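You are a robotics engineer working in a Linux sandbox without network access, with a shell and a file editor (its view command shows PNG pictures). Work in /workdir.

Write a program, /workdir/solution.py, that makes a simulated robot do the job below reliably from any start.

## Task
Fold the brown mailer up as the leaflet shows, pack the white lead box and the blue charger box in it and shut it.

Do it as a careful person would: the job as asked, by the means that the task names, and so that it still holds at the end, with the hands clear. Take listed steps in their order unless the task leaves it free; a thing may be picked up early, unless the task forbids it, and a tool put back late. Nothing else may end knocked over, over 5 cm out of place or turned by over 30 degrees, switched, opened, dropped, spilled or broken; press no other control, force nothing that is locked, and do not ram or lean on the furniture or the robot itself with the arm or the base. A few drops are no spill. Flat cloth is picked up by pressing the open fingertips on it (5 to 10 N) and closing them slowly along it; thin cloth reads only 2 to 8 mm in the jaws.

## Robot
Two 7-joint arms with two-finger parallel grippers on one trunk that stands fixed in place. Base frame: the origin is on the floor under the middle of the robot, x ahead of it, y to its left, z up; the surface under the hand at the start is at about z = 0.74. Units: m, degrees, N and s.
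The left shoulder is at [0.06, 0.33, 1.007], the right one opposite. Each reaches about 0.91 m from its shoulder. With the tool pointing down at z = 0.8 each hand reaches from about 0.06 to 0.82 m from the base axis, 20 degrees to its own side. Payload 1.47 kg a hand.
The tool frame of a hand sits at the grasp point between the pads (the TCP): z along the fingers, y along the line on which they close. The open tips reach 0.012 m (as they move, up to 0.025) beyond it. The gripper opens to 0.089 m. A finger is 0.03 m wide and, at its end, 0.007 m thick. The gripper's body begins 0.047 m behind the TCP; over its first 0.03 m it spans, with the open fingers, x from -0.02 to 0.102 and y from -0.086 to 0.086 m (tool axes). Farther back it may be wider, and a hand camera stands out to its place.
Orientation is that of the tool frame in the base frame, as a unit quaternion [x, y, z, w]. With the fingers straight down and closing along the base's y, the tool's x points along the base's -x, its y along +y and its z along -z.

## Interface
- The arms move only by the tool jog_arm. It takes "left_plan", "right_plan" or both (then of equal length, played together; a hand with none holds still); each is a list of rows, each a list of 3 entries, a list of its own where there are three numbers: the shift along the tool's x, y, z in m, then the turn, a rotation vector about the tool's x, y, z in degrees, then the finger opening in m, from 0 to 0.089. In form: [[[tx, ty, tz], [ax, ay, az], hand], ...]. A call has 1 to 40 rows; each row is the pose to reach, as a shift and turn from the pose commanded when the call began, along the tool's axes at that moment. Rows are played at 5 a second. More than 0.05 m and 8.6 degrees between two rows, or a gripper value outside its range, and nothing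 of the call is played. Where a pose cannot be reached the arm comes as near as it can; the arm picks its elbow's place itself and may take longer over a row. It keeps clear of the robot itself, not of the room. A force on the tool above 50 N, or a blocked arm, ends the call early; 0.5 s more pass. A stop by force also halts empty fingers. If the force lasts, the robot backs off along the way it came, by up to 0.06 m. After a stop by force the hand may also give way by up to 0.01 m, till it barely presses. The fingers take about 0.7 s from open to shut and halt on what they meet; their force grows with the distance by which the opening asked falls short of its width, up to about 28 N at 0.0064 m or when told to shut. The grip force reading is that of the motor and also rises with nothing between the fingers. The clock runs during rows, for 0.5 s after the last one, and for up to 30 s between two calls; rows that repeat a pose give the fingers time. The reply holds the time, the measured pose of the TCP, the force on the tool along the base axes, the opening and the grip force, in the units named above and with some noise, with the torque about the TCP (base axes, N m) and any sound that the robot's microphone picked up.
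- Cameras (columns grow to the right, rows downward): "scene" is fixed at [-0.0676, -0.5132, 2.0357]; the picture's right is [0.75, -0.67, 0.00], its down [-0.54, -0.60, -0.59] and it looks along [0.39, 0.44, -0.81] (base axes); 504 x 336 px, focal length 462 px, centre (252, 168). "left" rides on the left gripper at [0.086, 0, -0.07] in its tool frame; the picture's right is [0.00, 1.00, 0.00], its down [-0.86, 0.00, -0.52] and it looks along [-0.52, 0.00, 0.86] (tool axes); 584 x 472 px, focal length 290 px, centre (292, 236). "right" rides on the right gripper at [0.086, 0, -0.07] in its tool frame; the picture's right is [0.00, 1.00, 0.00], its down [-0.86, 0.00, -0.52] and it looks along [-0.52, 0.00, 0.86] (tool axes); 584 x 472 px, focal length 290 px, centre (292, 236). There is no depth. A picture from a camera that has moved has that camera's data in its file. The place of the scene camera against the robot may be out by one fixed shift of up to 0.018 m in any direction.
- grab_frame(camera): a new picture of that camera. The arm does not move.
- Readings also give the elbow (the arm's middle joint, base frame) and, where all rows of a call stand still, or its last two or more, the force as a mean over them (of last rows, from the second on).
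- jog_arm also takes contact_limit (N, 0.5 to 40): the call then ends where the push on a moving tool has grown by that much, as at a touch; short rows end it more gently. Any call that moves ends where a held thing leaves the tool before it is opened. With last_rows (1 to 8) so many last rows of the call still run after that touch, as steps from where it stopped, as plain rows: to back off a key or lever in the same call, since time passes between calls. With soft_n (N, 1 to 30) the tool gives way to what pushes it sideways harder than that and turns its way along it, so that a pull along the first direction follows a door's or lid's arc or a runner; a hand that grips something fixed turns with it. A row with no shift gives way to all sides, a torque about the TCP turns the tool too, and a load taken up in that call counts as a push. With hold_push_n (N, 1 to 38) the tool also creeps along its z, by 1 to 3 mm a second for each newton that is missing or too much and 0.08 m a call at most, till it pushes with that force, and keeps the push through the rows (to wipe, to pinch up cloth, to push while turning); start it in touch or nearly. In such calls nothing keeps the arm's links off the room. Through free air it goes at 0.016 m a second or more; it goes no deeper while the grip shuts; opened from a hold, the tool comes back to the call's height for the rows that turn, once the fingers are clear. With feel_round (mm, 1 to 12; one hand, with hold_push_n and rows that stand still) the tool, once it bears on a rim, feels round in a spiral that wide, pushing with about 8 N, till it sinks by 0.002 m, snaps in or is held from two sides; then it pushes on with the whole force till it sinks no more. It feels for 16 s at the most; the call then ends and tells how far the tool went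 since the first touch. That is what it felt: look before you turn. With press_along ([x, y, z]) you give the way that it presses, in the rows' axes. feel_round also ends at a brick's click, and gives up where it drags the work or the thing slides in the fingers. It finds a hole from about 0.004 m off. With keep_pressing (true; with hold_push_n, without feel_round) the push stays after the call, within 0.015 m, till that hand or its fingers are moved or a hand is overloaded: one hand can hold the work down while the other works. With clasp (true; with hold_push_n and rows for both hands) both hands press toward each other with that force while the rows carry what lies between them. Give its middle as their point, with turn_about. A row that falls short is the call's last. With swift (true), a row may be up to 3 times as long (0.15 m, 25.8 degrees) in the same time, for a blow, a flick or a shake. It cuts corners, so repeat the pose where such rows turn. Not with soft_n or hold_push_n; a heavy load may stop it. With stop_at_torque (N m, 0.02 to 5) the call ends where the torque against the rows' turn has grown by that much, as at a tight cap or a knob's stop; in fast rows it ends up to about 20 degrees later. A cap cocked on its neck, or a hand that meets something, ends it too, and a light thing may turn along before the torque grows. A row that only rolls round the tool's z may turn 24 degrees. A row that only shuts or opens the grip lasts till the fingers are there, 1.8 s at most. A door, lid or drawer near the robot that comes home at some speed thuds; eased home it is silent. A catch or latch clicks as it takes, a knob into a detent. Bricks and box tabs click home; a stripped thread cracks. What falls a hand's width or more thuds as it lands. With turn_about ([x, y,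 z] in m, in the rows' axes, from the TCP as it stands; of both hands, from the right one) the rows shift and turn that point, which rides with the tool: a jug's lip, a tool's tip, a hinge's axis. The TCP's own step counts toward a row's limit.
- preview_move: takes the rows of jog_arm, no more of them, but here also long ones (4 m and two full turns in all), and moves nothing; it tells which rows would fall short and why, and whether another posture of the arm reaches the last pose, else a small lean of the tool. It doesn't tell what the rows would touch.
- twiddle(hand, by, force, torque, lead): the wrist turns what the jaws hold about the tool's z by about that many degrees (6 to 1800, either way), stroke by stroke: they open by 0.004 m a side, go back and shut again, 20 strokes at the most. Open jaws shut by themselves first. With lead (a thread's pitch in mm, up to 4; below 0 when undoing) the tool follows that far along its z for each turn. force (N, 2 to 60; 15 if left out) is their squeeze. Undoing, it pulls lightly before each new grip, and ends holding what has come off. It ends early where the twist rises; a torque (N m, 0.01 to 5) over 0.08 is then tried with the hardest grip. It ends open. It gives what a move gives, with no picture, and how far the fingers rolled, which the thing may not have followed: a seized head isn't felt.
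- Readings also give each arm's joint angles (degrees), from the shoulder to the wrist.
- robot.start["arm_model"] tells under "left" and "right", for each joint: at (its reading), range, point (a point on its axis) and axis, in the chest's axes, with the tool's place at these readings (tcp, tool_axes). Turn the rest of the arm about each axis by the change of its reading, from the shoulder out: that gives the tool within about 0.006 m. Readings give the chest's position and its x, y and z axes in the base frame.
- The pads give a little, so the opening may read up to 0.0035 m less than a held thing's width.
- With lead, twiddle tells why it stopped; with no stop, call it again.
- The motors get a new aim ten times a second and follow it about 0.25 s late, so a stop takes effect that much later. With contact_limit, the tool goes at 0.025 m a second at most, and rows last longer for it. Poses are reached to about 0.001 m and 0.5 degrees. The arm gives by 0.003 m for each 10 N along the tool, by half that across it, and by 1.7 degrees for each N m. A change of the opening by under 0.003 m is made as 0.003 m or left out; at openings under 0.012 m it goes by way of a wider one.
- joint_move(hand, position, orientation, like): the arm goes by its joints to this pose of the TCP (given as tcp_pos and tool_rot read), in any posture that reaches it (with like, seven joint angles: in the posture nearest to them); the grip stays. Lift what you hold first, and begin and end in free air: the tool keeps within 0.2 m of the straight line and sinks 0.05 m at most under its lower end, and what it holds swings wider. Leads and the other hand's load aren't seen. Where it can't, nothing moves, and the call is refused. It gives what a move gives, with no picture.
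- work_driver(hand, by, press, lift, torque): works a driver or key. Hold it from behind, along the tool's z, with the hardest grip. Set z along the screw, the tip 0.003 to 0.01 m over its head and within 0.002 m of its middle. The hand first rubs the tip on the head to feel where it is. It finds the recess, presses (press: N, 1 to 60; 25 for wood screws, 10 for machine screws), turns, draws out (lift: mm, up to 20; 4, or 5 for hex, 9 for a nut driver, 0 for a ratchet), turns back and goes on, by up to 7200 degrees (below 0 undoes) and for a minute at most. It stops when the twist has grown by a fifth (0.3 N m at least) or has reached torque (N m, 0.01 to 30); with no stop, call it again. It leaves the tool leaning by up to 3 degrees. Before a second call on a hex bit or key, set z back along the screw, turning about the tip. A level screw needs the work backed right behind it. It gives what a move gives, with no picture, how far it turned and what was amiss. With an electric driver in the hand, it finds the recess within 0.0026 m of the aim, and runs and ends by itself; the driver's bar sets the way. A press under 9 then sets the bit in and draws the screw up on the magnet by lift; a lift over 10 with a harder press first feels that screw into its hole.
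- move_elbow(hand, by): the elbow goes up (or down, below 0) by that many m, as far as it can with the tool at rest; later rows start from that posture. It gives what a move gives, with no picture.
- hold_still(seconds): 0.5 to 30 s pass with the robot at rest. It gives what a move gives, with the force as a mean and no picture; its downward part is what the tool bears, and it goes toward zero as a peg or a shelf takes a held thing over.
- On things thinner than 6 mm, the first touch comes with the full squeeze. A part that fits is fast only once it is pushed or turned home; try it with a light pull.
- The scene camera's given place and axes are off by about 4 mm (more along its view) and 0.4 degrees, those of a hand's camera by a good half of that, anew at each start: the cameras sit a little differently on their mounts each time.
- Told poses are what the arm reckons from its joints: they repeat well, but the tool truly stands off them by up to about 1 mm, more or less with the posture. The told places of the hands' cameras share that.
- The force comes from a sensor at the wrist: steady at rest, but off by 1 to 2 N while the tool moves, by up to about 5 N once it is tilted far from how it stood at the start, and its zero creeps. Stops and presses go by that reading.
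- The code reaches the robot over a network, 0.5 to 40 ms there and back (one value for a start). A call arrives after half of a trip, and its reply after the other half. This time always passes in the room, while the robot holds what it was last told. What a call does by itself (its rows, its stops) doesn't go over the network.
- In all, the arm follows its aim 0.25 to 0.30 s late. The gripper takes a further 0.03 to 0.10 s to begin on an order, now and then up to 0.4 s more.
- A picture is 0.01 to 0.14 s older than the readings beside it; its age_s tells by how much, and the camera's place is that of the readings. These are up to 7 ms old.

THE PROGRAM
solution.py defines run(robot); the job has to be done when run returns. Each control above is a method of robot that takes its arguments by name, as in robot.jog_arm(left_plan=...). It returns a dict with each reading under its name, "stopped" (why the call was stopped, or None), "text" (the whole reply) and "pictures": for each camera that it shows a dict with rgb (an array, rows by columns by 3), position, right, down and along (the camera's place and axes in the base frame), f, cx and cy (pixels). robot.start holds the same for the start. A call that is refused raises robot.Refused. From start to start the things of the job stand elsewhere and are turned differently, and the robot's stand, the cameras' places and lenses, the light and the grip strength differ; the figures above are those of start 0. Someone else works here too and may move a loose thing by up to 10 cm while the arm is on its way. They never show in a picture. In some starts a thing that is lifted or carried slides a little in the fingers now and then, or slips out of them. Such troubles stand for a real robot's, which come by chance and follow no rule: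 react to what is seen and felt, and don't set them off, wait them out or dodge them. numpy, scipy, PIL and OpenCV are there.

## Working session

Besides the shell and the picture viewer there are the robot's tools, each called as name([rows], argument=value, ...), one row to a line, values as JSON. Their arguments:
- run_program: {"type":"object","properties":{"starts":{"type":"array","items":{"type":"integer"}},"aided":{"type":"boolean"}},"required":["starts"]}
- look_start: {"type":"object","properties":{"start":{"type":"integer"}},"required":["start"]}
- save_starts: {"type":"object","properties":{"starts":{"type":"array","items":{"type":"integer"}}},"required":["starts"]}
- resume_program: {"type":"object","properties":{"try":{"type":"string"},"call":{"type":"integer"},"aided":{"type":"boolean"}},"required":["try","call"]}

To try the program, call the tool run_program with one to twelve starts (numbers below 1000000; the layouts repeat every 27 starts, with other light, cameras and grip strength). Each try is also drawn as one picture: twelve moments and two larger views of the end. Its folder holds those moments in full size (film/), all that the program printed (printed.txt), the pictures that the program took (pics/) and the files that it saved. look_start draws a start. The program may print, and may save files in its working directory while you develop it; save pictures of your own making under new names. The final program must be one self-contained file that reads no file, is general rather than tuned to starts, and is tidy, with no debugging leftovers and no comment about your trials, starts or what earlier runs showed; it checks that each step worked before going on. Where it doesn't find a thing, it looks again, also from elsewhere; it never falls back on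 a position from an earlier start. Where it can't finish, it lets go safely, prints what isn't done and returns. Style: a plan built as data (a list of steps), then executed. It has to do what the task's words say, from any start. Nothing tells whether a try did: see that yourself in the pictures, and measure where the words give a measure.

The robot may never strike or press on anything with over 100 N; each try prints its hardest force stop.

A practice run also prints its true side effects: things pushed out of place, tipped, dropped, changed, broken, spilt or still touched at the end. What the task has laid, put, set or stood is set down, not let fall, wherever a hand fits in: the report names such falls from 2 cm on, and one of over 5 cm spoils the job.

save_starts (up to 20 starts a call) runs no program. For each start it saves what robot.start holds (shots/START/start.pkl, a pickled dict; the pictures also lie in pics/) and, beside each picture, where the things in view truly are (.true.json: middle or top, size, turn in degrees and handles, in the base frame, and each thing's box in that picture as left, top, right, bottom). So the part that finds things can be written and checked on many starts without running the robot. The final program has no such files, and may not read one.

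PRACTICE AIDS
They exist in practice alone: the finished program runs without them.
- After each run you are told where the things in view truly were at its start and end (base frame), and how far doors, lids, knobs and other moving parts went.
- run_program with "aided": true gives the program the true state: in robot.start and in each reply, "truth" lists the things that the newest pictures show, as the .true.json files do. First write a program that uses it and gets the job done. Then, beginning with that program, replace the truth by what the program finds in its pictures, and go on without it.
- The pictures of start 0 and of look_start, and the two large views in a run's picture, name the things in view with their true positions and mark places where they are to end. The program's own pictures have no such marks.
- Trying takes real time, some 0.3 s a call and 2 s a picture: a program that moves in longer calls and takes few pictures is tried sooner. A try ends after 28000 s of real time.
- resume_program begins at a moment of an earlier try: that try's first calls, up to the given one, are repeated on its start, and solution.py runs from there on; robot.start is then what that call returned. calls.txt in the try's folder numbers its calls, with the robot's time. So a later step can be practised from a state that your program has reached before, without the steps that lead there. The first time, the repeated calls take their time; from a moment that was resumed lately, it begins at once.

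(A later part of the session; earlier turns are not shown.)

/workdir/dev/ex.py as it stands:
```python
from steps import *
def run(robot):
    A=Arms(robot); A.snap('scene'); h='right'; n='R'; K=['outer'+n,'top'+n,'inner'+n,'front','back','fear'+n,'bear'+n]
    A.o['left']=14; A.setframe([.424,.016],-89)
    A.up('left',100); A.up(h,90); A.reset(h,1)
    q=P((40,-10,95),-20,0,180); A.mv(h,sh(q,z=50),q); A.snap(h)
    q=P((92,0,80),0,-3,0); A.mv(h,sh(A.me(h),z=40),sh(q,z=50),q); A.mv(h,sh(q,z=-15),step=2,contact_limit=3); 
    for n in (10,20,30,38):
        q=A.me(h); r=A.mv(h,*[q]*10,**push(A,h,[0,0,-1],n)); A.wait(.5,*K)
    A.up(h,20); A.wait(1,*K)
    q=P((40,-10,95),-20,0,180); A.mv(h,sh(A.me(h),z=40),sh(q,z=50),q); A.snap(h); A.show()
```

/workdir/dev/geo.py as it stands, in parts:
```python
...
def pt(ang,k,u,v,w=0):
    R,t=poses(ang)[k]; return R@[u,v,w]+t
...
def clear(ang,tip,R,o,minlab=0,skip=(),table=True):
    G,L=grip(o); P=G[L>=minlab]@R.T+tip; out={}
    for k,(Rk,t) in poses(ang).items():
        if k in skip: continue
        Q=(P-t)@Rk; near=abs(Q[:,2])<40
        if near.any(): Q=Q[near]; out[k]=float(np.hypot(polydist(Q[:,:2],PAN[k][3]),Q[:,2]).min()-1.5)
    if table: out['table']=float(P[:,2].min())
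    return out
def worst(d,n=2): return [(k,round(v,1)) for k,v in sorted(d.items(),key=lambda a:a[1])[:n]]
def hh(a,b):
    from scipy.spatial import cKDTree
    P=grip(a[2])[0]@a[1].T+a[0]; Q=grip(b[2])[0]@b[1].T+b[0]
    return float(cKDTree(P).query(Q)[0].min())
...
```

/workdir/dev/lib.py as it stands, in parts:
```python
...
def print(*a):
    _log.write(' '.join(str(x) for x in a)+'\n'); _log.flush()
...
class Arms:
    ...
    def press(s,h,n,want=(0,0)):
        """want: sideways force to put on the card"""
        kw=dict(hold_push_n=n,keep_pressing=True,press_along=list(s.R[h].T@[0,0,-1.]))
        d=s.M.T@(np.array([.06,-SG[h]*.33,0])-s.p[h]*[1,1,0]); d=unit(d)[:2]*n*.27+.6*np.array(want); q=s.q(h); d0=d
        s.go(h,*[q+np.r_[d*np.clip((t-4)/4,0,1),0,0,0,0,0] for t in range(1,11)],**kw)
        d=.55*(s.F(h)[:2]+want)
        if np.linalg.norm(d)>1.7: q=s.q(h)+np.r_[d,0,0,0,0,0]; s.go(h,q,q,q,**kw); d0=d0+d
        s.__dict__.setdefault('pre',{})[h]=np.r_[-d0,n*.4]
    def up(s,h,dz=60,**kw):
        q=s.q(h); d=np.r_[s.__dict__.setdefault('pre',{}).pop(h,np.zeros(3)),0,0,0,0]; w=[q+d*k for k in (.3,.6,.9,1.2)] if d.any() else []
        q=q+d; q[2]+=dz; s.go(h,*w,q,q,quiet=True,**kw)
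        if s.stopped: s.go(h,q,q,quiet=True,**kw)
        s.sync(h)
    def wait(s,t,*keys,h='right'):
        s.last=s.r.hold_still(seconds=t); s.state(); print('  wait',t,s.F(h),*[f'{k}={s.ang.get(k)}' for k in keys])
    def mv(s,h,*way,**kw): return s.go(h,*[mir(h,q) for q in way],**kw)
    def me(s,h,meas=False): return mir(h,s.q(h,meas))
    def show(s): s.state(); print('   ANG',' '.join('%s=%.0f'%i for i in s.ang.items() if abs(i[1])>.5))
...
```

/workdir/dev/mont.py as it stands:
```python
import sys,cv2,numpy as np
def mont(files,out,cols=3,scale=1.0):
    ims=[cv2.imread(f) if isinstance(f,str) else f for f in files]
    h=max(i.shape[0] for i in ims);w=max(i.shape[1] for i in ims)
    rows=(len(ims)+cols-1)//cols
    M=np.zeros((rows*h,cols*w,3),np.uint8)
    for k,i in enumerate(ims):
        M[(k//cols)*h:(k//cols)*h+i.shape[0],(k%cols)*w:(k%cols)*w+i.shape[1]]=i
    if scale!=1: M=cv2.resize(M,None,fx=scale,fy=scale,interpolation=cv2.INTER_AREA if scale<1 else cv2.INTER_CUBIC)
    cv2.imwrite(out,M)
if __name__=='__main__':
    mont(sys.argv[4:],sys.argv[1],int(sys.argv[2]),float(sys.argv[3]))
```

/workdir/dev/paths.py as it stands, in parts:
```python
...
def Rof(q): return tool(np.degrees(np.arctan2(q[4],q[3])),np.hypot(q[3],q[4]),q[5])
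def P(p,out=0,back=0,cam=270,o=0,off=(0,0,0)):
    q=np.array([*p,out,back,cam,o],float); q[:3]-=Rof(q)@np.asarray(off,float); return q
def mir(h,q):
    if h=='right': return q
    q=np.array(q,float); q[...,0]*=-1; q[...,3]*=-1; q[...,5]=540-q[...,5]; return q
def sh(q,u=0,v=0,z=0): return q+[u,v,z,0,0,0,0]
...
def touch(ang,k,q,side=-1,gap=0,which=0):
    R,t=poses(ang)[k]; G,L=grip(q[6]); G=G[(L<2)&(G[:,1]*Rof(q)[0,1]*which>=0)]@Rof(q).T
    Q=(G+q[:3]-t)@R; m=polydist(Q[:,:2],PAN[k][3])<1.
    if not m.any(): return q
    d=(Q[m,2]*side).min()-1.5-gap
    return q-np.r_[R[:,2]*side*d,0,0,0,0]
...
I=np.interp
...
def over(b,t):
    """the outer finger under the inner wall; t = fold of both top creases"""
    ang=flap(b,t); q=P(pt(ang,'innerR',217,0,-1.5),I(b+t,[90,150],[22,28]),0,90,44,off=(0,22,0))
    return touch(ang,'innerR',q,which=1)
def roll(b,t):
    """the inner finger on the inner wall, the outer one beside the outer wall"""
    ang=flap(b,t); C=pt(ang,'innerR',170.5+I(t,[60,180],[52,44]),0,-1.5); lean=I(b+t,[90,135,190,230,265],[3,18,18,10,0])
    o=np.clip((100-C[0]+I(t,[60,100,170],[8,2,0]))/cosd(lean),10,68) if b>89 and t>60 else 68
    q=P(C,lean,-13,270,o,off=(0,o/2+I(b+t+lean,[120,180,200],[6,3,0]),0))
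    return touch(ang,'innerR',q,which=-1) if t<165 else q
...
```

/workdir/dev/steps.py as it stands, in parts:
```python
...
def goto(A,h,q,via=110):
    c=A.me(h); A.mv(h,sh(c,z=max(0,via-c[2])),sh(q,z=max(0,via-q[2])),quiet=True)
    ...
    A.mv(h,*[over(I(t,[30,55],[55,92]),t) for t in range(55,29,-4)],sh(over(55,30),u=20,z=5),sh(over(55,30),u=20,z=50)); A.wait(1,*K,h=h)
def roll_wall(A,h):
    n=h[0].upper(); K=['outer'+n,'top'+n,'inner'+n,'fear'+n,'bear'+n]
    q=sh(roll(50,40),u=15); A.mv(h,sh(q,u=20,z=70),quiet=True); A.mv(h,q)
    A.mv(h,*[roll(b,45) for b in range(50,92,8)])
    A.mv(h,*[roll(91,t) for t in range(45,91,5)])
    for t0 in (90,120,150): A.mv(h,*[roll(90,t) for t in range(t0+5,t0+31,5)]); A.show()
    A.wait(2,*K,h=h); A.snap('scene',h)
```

resume_program(try="049_start0", call=183, aided=true)

```text
start 0: the program crashed; ended at 428 s after 6 calls; force stops 0; side effects: none; picture: runs/050_start0/film.png
truly, at the start (base frame, m): brown mailer middle [0.494, 0.072, 0.741], turned -79.0 degrees; white lead box middle [0.563, 0.469, 0.749], turned 119.0 degrees; brown mailer inside top [0.498, 0.073, 0.743], turned -79.0 degrees; blue charger box middle [0.595, -0.254, 0.751], turned 138.0 degrees; brown mailer left inner wall middle [0.455, 0.27, 0.741], turned to 0.0 degrees (shut 90.0, open 0.0); brown mailer left wall top middle [0.461, 0.236, 0.741], turned to 0.0 degrees (shut 90.0, open 0.0); brown mailer left outer wall middle [0.468, 0.2, 0.741], turned to -0.0 degrees (shut 90.0, open 0.0); brown mailer left back ear middle [0.559, 0.208, 0.741], turned to 0.0 degrees (shut 90.0, open 0.0); brown mailer left front ear middle [0.382, 0.173, 0.741], turned to -0.0 degrees (shut 90.0, open 0.0); brown mailer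 left lid wing middle [0.651, 0.216, 0.741], turned to 0.0 degrees (shut 90.0, open 0.0); brown mailer back wall middle [0.584, 0.09, 0.741], turned to -0.0 degrees (shut 90.0, open 0.0); brown mailer front wall middle [0.404, 0.054, 0.741], turned to 0.0 degrees (shut 90.0, open 0.0); brown mailer lid middle [0.672, 0.107, 0.741], turned to -0.0 degrees (shut 90.0, open 0.0); brown mailer tuck flap middle [0.756, 0.124, 0.741], turned to -0.0 degrees (shut 90.0, open 0.0); brown mailer right back ear middle [0.606, -0.03, 0.741], turned to 0.0 degrees (shut 90.0, open 0.0); brown mailer right outer wall middle [0.519, -0.057, 0.741], turned to -0.0 degrees (shut 90.0, open 0.0)
truly, at the end (base frame, m): brown mailer middle [0.424, 0.016, 0.741], turned -89.0 degrees; brown mailer inside top [0.428, 0.016, 0.743], turned -89.0 degrees; blue charger box middle [0.595, -0.254, 0.751], turned 138.0 degrees; brown mailer right lid wing middle [0.498, -0.094, 0.864], turned to -0.6 degrees (shut 90.0, open 0.0); brown mailer right wall top middle [0.425, -0.079, 0.808], turned to 70.7 degrees (shut 90.0, open 0.0); brown mailer lid middle [0.496, 0.017, 0.863], turned to 2.0 degrees (shut 90.0, open 0.0); brown mailer left front ear middle [0.385, 0.112, 0.776], turned to 86.2 degrees (shut 90.0, open 0.0); brown mailer left back ear middle [0.459, 0.113, 0.776], turned to 85.8 degrees (shut 90.0, open 0.0); brown mailer tuck flap middle [0.503, 0.017, 0.949], turned to 0.0 degrees (shut 90.0, open 0.0); brown mailer right inner wall middle [0.425, -0.076, 0.777], turned to 108.3 degrees (shut 90.0, open 0.0); brown mailer right outer wall middle [0.425, -0.083, 0.774], turned to 89.9 degrees (shut 90.0, open 0.0); brown mailer right front ear middle [0.388, -0.08, 0.776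], turned to 89.6 degrees (shut 90.0, open 0.0); brown mailer right back ear middle [0.462, -0.079, 0.776], turned to 89.6 degrees (shut 90.0, open 0.0); brown mailer left outer wall middle [0.422, 0.147, 0.742], turned to 0.0 degrees (shut 90.0, open 0.0); brown mailer left wall top middle [0.421, 0.182, 0.742], turned to -0.0 degrees (shut 90.0, open 0.0); brown mailer front wall middle [0.361, 0.015, 0.773], turned to 82.9 degrees (shut 90.0, open 0.0)
truly, parts that move: brown mailer left inner wall turns from 90 (shut) to 0 (open) degrees: 0 at the start, 0 to 0 on the way, -0 at the end; brown mailer left wall top turns from 90 (shut) to 0 (open) degrees: 0 at the start, 0 to 0 on the way, -0 at the end; brown mailer left outer wall turns from 90 (shut) to 0 (open) degrees: -0 at the start, -0 to -0 on the way, 0 at the end; brown mailer left back ear turns from 90 (shut) to 0 (open) degrees: 0 at the start, 0 to 85.8 on the way, 85.8 at the end; brown mailer left front ear turns from 90 (shut) to 0 (open) degrees: -0 at the start, -0 to 86.2 on the way, 86.2 at the end; brown mailer left lid wing turns from 90 (shut) to 0 (open) degrees: 0 at the start, 0 to 0 on the way, 0 at the end; brown mailer back wall turns from 90 (shut) to 0 (open) degrees: -0 at the start, -0 to 82.9 on the way, 82.9 at the end; brown mailer front wall turns from 90 (shut) to 0 (open) degrees: 0 at the start, 0 to 82.9 on the way, 82.9 at the end
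Traceback (most recent call last):
  File "/workdir/dev/ex.py", line 6, in run
    q=P((40,-10,95),-20,0,180); A.mv(h,sh(q,z=50),q); A.snap(h)
                                ~~~~^^^^^^^^^^^^^^^^
  File "/workdir/dev/lib.py", line 121, in mv
    def mv(s,h,*way,**kw): return s.go(h,*[mir(h,q) for q in way],**kw)
                                  ~~~~^^^^^^^^^^^^^^^^^^^^^^^^^^^^^^^^^
  File "/workdir/dev/lib.py", line 43, in go
    def go(s,h,*way,**kw): return s.play(**{h:list(way)},**kw)
                                  ~~~~~~^^^^^^^^^^^^^^^^^^^^^^
  File "/workdir/dev/lib.py", line 79, in play
    if short: raise RuntimeError('short')
              ^^^^^^^^^^^^^^^^^^^^^^^^^^^
RuntimeError: short
```

```bash
cd /workdir; dev/L | cut -c1-220; python3 dev/mont.py dev/m.png 2 1 $(ls runs/050_start0/pics/*_right.png | tail -2)
```

```text
/workdir/runs/050_start0/
  snap scene innerR=108 outerR=90 topR=71 fearR=90 fearL=86 bearL=86 front=83 back=83 MOVED [-16. 424.] 1 tilt0
   joints right [109.5, -14.1, -72.0, 140.0, -34.3, 38.6, -117.9] -> [10.4, -11.0, -3.5, 144.6, -0.5, 46.3, -134.0]
t428  r[ 74.3  -8.  139.4] e[34.3  2.  44.4] F[24.  -4.4  2.2] o0 j[25, 10, 20, -44] |l F[-25.   5.  -2.]  ['right hand out of reach, approached as far as the arm can: row 8 (row 8: the arm would meet the other arm; shorls: cannot access 'runs/050_start0/pics/*_right.png': No such file or directory
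Traceback (most recent call last):
  File "/workdir/dev/mont.py", line 12, in <module>
    mont(sys.argv[4:],sys.argv[1],int(sys.argv[2]),float(sys.argv[3]))
    ~~~~^^^^^^^^^^^^^^^^^^^^^^^^^^^^^^^^^^^^^^^^^^^^^^^^^^^^^^^^^^^^^^
  File "/workdir/dev/mont.py", line 4, in mont
    h=max(i.shape[0] for i in ims);w=max(i.shape[1] for i in ims)
ValueError: max() iterable argument is empty
```

View /workdir/dev/m.png

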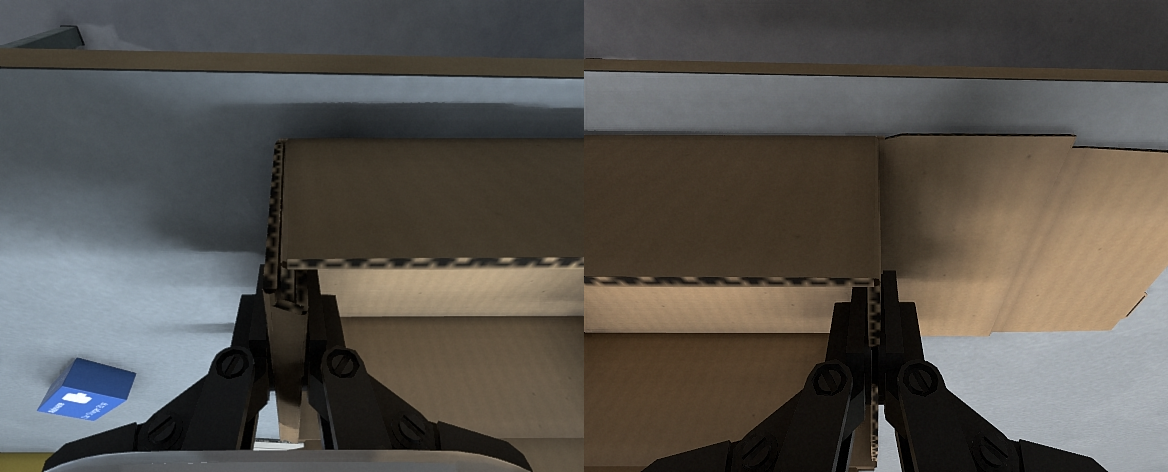

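```bash
cd /workdir/dev; sed -i "s/A.up('left',100); A.up(h,90)/A.up('left',100); A.mv('left',sh(A.me('left'),u=180)); A.up(h,90)/; s/P((40,-10,95),-20,0,180)/P((50,-10,95),-10,0,180)/g" ex.py
```

```text
(no output)
```

resume_program(try="049_start0", call=183, aided=true)

```text
start 0: the program ran to its end; ended at 462 s after 22 calls; force stops 0; side effects: mailer front is still touched; mailer flap is still touched; picture: runs/051_start0/film.png
truly, at the start (base frame, m): brown mailer middle [0.494, 0.072, 0.741], turned -79.0 degrees; white lead box middle [0.563, 0.469, 0.749], turned 119.0 degrees; brown mailer inside top [0.498, 0.073, 0.743], turned -79.0 degrees; blue charger box middle [0.595, -0.254, 0.751], turned 138.0 degrees; brown mailer left inner wall middle [0.455, 0.27, 0.741], turned to 0.0 degrees (shut 90.0, open 0.0); brown mailer left wall top middle [0.461, 0.236, 0.741], turned to 0.0 degrees (shut 90.0, open 0.0); brown mailer left outer wall middle [0.468, 0.2, 0.741], turned to -0.0 degrees (shut 90.0, open 0.0); brown mailer left back ear middle [0.559, 0.208, 0.741], turned to 0.0 degrees (shut 90.0, open 0.0); brown mailer left front ear middle [0.382, 0.173, 0.741], turned to -0.0 degrees (shut 90.0, open 0.0); brown mailer left lid wing middle [0.651, 0.216, 0.741], turned to 0.0 degrees (shut 90.0, open 0.0); brown mailer back wall middle [0.584, 0.09, 0.741], turned to -0.0 degrees (shut 90.0, open 0.0); brown mailer front wall middle [0.404, 0.054, 0.741], turned to 0.0 degrees (shut 90.0, open 0.0); brown mailer lid middle [0.672, 0.107, 0.741], turned to -0.0 degrees (shut 90.0, open 0.0); brown mailer tuck flap middle [0.756, 0.124, 0.741], turned to -0.0 degrees (shut 90.0, open 0.0); brown mailer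 right back ear middle [0.606, -0.03, 0.741], turned to 0.0 degrees (shut 90.0, open 0.0); brown mailer right outer wall middle [0.519, -0.057, 0.741], turned to -0.0 degrees (shut 90.0, open 0.0)
truly, at the end (base frame, m): brown mailer middle [0.384, 0.011, 0.763], turned -29.0 degrees; white lead box middle [0.563, 0.469, 0.749], turned 119.0 degrees; brown mailer inside top [0.386, 0.015, 0.763], turned -29.0 degrees; blue charger box middle [0.595, -0.254, 0.751], turned 138.0 degrees; brown mailer front wall middle [0.363, -0.026, 0.815], turned to 89.9 degrees (shut 90.0, open 0.0); brown mailer right front ear middle [0.458, -0.051, 0.804], turned to 89.5 degrees (shut 90.0, open 0.0); brown mailer right inner wall middle [0.47, -0.022, 0.794], turned to 86.8 degrees (shut 90.0, open 0.0); brown mailer lid middle [0.418, 0.074, 0.855], turned to 40.6 degrees (shut 90.0, open 0.0); brown mailer tuck flap middle [0.407, 0.054, 0.938], turned to 6.5 degrees (shut 90.0, open 0.0); brown mailer right lid wing middle [0.515, 0.02, 0.856], turned to -0.6 degrees (shut 90.0, open 0.0); brown mailer back wall middle [0.418, 0.072, 0.77], turned to 84.5 degrees (shut 90.0, open 0.0); brown mailer left front ear middle [0.29, 0.042, 0.804], turned to 86.0 degrees (shut 90.0, open 0.0); brown mailer left back ear middle [0.321, 0.098, 0.78], turned to 85.7 degrees (shut 90.0, open 0.0); brown mailer left lid wing middle [0.321, 0.128, 0.855], turned to 0.0 degrees (shut 90.0, open 0.0); brown mailer left outer wall middle [0.269, 0.075, 0.762], turned to -1.2 degrees (shut 90.0, open 0.0); brown mailer left wall top middle [0.238, 0.092, 0.761], turned to -0.1 degrees (shut 90.0, open 0.0)
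truly, parts that move: brown mailer left inner wall turns from 90 (shut) to 0 (open) degrees: 0 at the start, 0 to 0 on the way, -0 at the end; brown mailer left wall top turns from 90 (shut) to 0 (open) degrees: 0 at the start, -0.1 to 0 on the way, -0.1 at the end; brown mailer left outer wall turns from 90 (shut) to 0 (open) degrees: -0 at the start, -1.2 to -0 on the way, -1.2 at the end; brown mailer left back ear turns from 90 (shut) to 0 (open) degrees: 0 at the start, 0 to 85.8 on the way, 85.7 at the end; brown mailer left front ear turns from 90 (shut) to 0 (open) degrees: -0 at the start, -0 to 86.2 on the way, 86 at the end; brown mailer left lid wing turns from 90 (shut) to 0 (open) degrees: 0 at the start, 0 to 0 on the way, 0 at the end; brown mailer back wall turns from 90 (shut) to 0 (open) degrees: -0 at the start, -0 to 87.4 on the way, 84.5 at the end; brown mailer front wall turns from 90 (shut) to 0 (open) degrees: 0 at the start, 0 to 89.9 on the way, 89.9 at the end
```

```bash
cd /workdir; dev/L | cut -c1-220; python3 dev/mont.py dev/m.png 2 1 $(ls runs/051_start0/pics/*_right.png | tail -2)
```

```text
/workdir/runs/051_start0/
  snap scene innerR=108 outerR=90 topR=71 fearR=90 fearL=86 bearL=86 front=83 back=83 MOVED [-16. 424.] 1 tilt0
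t421  l[-274.6   -1.8  119.7] e[ 0.3 -0.7 -0.8] F[-0.1  0.6 -0.5] o14 j[26, -21, -20, -164]   lid=2
   joints right [109.8, -14.3, -72.2, 139.9, -34.7, 38.7, -117.6] -> [10.4, -10.8, -3.4, 144.3, -0.6, 46.8, -133.7]
t430  r[49.3 -9.5 95.1] e[-0.7  0.5  0.1] F[-0.2  0.   0.4] o0 j[25, 13, 19, -39]   
  snap right bearR=90
t436  r[92.8 -0.  80.5] e[ 0.8 -0.   0.5] F[-0.1  0.3  0.5] o0 j[24, 4, 12, 128]   
t439  r[92.3 -0.1 70.1] e[ 0.3 -0.1  5.1] F[-0.1  0.   1. ] o0 j[24, 6, 12, 128] touch  
t441  r[91.5  0.3 68.9] e[-0.8  0.4 -1.2] F[ 1.  -2.9  9.5] o0 j[24, 6, 12, 128]   topR=78 innerR=101
  wait 0.5 [ 1.  -2.4  8.8] outerR=90.0 topR=79.8 innerR=99.5 front=83.5 back=83.5 fearR=89.6 bearR=89.6
t445  r[90.5  0.3 68.2] e[-1.  -0.  -0.7] F[ 4.4 -7.3 19.8] o0 j[24, 6, 12, 128]  ['heard: click, click'] topR=86 innerR=94
  wait 0.5 [ 4.1 -7.1 19.5] outerR=90.4 topR=87.2 innerR=92.4 front=86.0 back=85.6 fearR=90.7 bearR=90.9
t448  r[90.5  0.6 67.4] e[ 0.   0.4 -0.8] F[  5.  -11.5  30. ] o0 j[24, 6, 12, 128]   topR=91 innerR=88
  wait 0.5 [  5.1 -11.3  29.8] outerR=90.4 topR=91.4 innerR=88.4 front=86.5 back=86.2 fearR=90.7 bearR=90.7
t452  r[90.3  0.9 67.2] e[-0.2  0.2 -0.2] F[  7.2 -14.9  38.1] o0 j[24, 6, 12, 129]   topR=94 innerR=86
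  wait 0.5 [  7.2 -14.8  38. ] outerR=90.5 topR=93.7 innerR=86.1 front=86.8 back=86.6 fearR=90.7 bearR=90.7
  wait 1 [ 0.1 -0.1  0. ] outerR=89.6 topR=93.2 innerR=86.2 front=87.5 back=87.4 fearR=89.5 bearR=89.5
t462  r[ 46.7  -6.1 103.9] e[-3.3  3.9  8.9] F[ 1.2 -2.2 15.8] o0 j[22, 11, 22, -39]   front=90 lid=41 tuck=6 back=84 MOVED [  4. -40.] 60 tilt22
  snap right  MOVED [  4. -40.] 60 tilt22
   ANG innerR=87 outerR=90 topR=92 fearR=90 fearL=86 bearL=86 outerL=-1 front=90 back=84 lid=41 tuck=6 wingR=-1 bearR=90
```

View /workdir/dev/m.png

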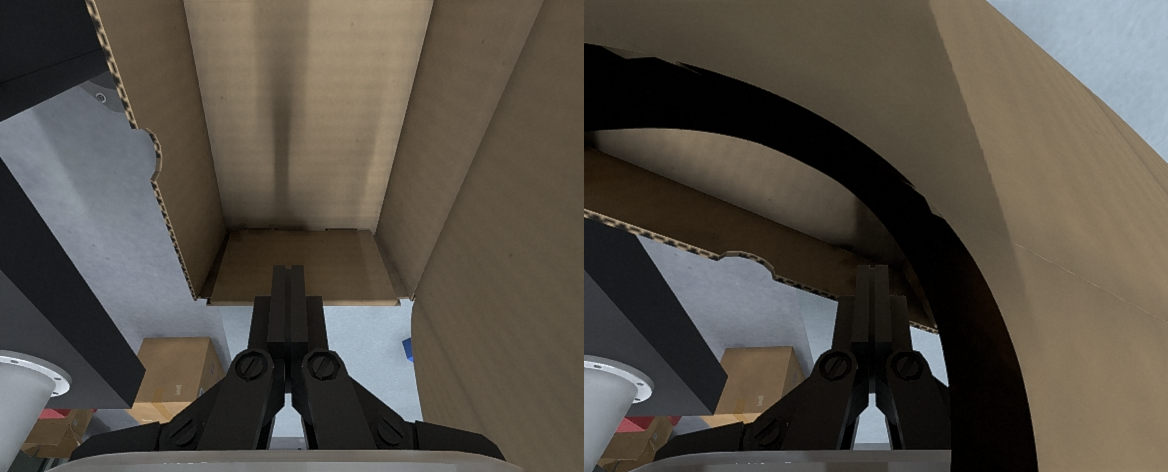

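```bash
cd /workdir; tail -7 runs/051_start0/calls.txt | tr '\n' ';'; cd dev; python3 - <<'E'
s=open('paths.py').read()
s=s.replace("lean=I(b+t,[90,135,190,230,265],[3,18,18,10,0])","lean=I(b+t,[90,130,170,190,230,265],[0,5,16,16,10,0])")
s+='''def wing(a,lid=0):
    ang={'back':87.5,'lid':lid,'wingR':a}
    q=P(pt(ang,'wingR',87.5+I(a,[0,90,150],[46,42,42]),192,-10),I(a,[0,90,160],[5,14,6]),I(a,[0,90,160],[8,-8,-22]),I(a,[0,60,160],[225,240,250]))
    return touch(ang,'wingR',q)
FPINCH=P((35,-60.5,38),22,0,0)
'''
open('paths.py','w').write(s)
s=open('steps.py').read()
a=s.index('def roll_wall'); s=s[:a]+'''def roll_wall(A,h,free=None):
    n=h[0].upper(); K=['outer'+n,'top'+n,'inner'+n,'front','back']
    q=sh(roll(50,25),u=15); A.mv(h,sh(q,u=10,z=60),q,quiet=True)
    A.mv(h,*[roll(b,I(b,[50,91],[25,45])) for b in range(50,92,8)],*[roll(91,t) for t in range(45,76,5)])
    if free: free()
    A.mv(h,*[roll(90,t) for t in range(78,181,3)]); A.wait(3,*K,h=h)
    q=A.me(h); q[6]=24; A.mv(h,q,q,sh(q,z=65)); A.wait(.5,*K,h=h)
def click(A,h):
    q=P((93,0,78),0,-13,270); A.mv(h,sh(q,z=8),q,quiet=True); A.mv(h,sh(q,z=-12),step=2,contact_limit=3)
    A.press(h,28); A.up(h,30); A.show()
def pinch(A,h,q,via=110,o=26):
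    q=q.copy(); q[6]=o; goto(A,h,q,via); A.mv(h,q,q,quiet=True); q[6]=0; A.mv(h,q,q,q)
def unpinch(A,h,o=26,dz=70):
    q=A.me(h); q[6]=o; A.mv(h,q,q,q,sh(q,z=dz),quiet=True)
def wings(A,h,amax=165):
    n='wing'+h[0].upper(); q=wing(-18); c=A.me(h); A.mv(h,sh(c,z=max(0,130-c[2])),P((200,0,140),cam=225),sh(q,u=60),q,quiet=True)
    for a0,a1 in ((-10,45),(45,90),(90,135),(135,amax)): A.mv(h,*[wing(a,I(a,[0,20,60,100,130],[0,8,8,0,-8])) for a in np.linspace(a0,a1,7)[1:]])
    A.wait(5,n,'lid',h=h)
    A.mv(h,*[wing(a) for a in np.linspace(amax-10,70,8)],sh(wing(70),u=40),quiet=True); A.wait(.5,n,'lid',h=h)
'''
open('steps.py','w').write(s)
E
cat > t1.py <<'E'
from paths import *
np.set_printoptions(precision=1,suppress=True,linewidth=200)
B={'front':88,'back':88,'fearR':90,'bearR':90,'fearL':90,'bearL':90,'lid':0,'outerR':90,'topR':90,'innerR':90,'outerL':90,'topL':90,'innerL':90}
def H(q): return (q[:3],Rof(q),q[6])
def rep(n,ang,q,o): print(n,q,worst(clear({**B,**ang},*H(q)),3),round(hh(H(q),H(mir('left',o)))))
hold=P((25,-3,3),10,-4,0)
rep('hold',{},hold,over(92,55)); rep('hold',{},hold,roll(91,90))
rep('fp',{'wingR':90},FPINCH+[0,0,0,0,0,0,26],wing(160))
for a in (-18,0,45,90,135,160): rep(a,{'wingR':max(a,0)},wing(a),FPINCH)
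rep('click',{},P((93,0,71),0,-13,270),hold)
E
python3 t1.py
```

```text
199 449.3 s hold_still;200 451.9 s jog_arm;201 452.9 s hold_still;202 453.9 s jog_arm;203 455.4 s hold_still;204 461.8 s jog_arm;205 461.8 s grab_frame;hold [25. -3.  3. 10. -4.  0.  0.] [('base', -1.5), ('table', -0.0), ('front', 2.2)] 1
hold [25. -3.  3. 10. -4.  0.  0.] [('base', -1.5), ('table', -0.0), ('front', 2.2)] 9
fp [ 35.  -60.5  38.   22.    0.    0.   26. ] [('front', 10.7), ('wingR', 15.1), ('topR', 24.2)] 46
-18 [125.5  96.7 133.    5.    8.  225.    0. ] [('tuck', 3.6), ('wingR', 13.5), ('lid', 33.5)] 139
0 [133.5  84.5 133.5   5.    8.  225.    0. ] [('wingR', 1.3), ('tuck', 14.6), ('lid', 32.5)] 137
45 [131.   46.1 135.2   9.5   0.  236.2   0. ] [('wingR', 0.9), ('tuck', 10.8), ('lid', 19.2)] 125
90 [103.7  22.8 136.2  14.   -8.  243.    0. ] [('wingR', -0.0), ('tuck', 13.7), ('lid', 26.8)] 109
135 [ 67.3  25.6 136.1   8.9 -17.  247.5   0. ] [('wingR', -0.9), ('lid', 21.3), ('tuck', 23.4)] 65
160 [ 53.3  36.  135.6   6.  -22.  250.    0. ] [('wingR', -1.1), ('lid', 11.4), ('tuck', 18.5)] 46
click [ 93.   0.  71.   0. -13. 270.   0.] [('topR', -0.9), ('innerR', -0.3), ('outerR', -0.3)] 31
```

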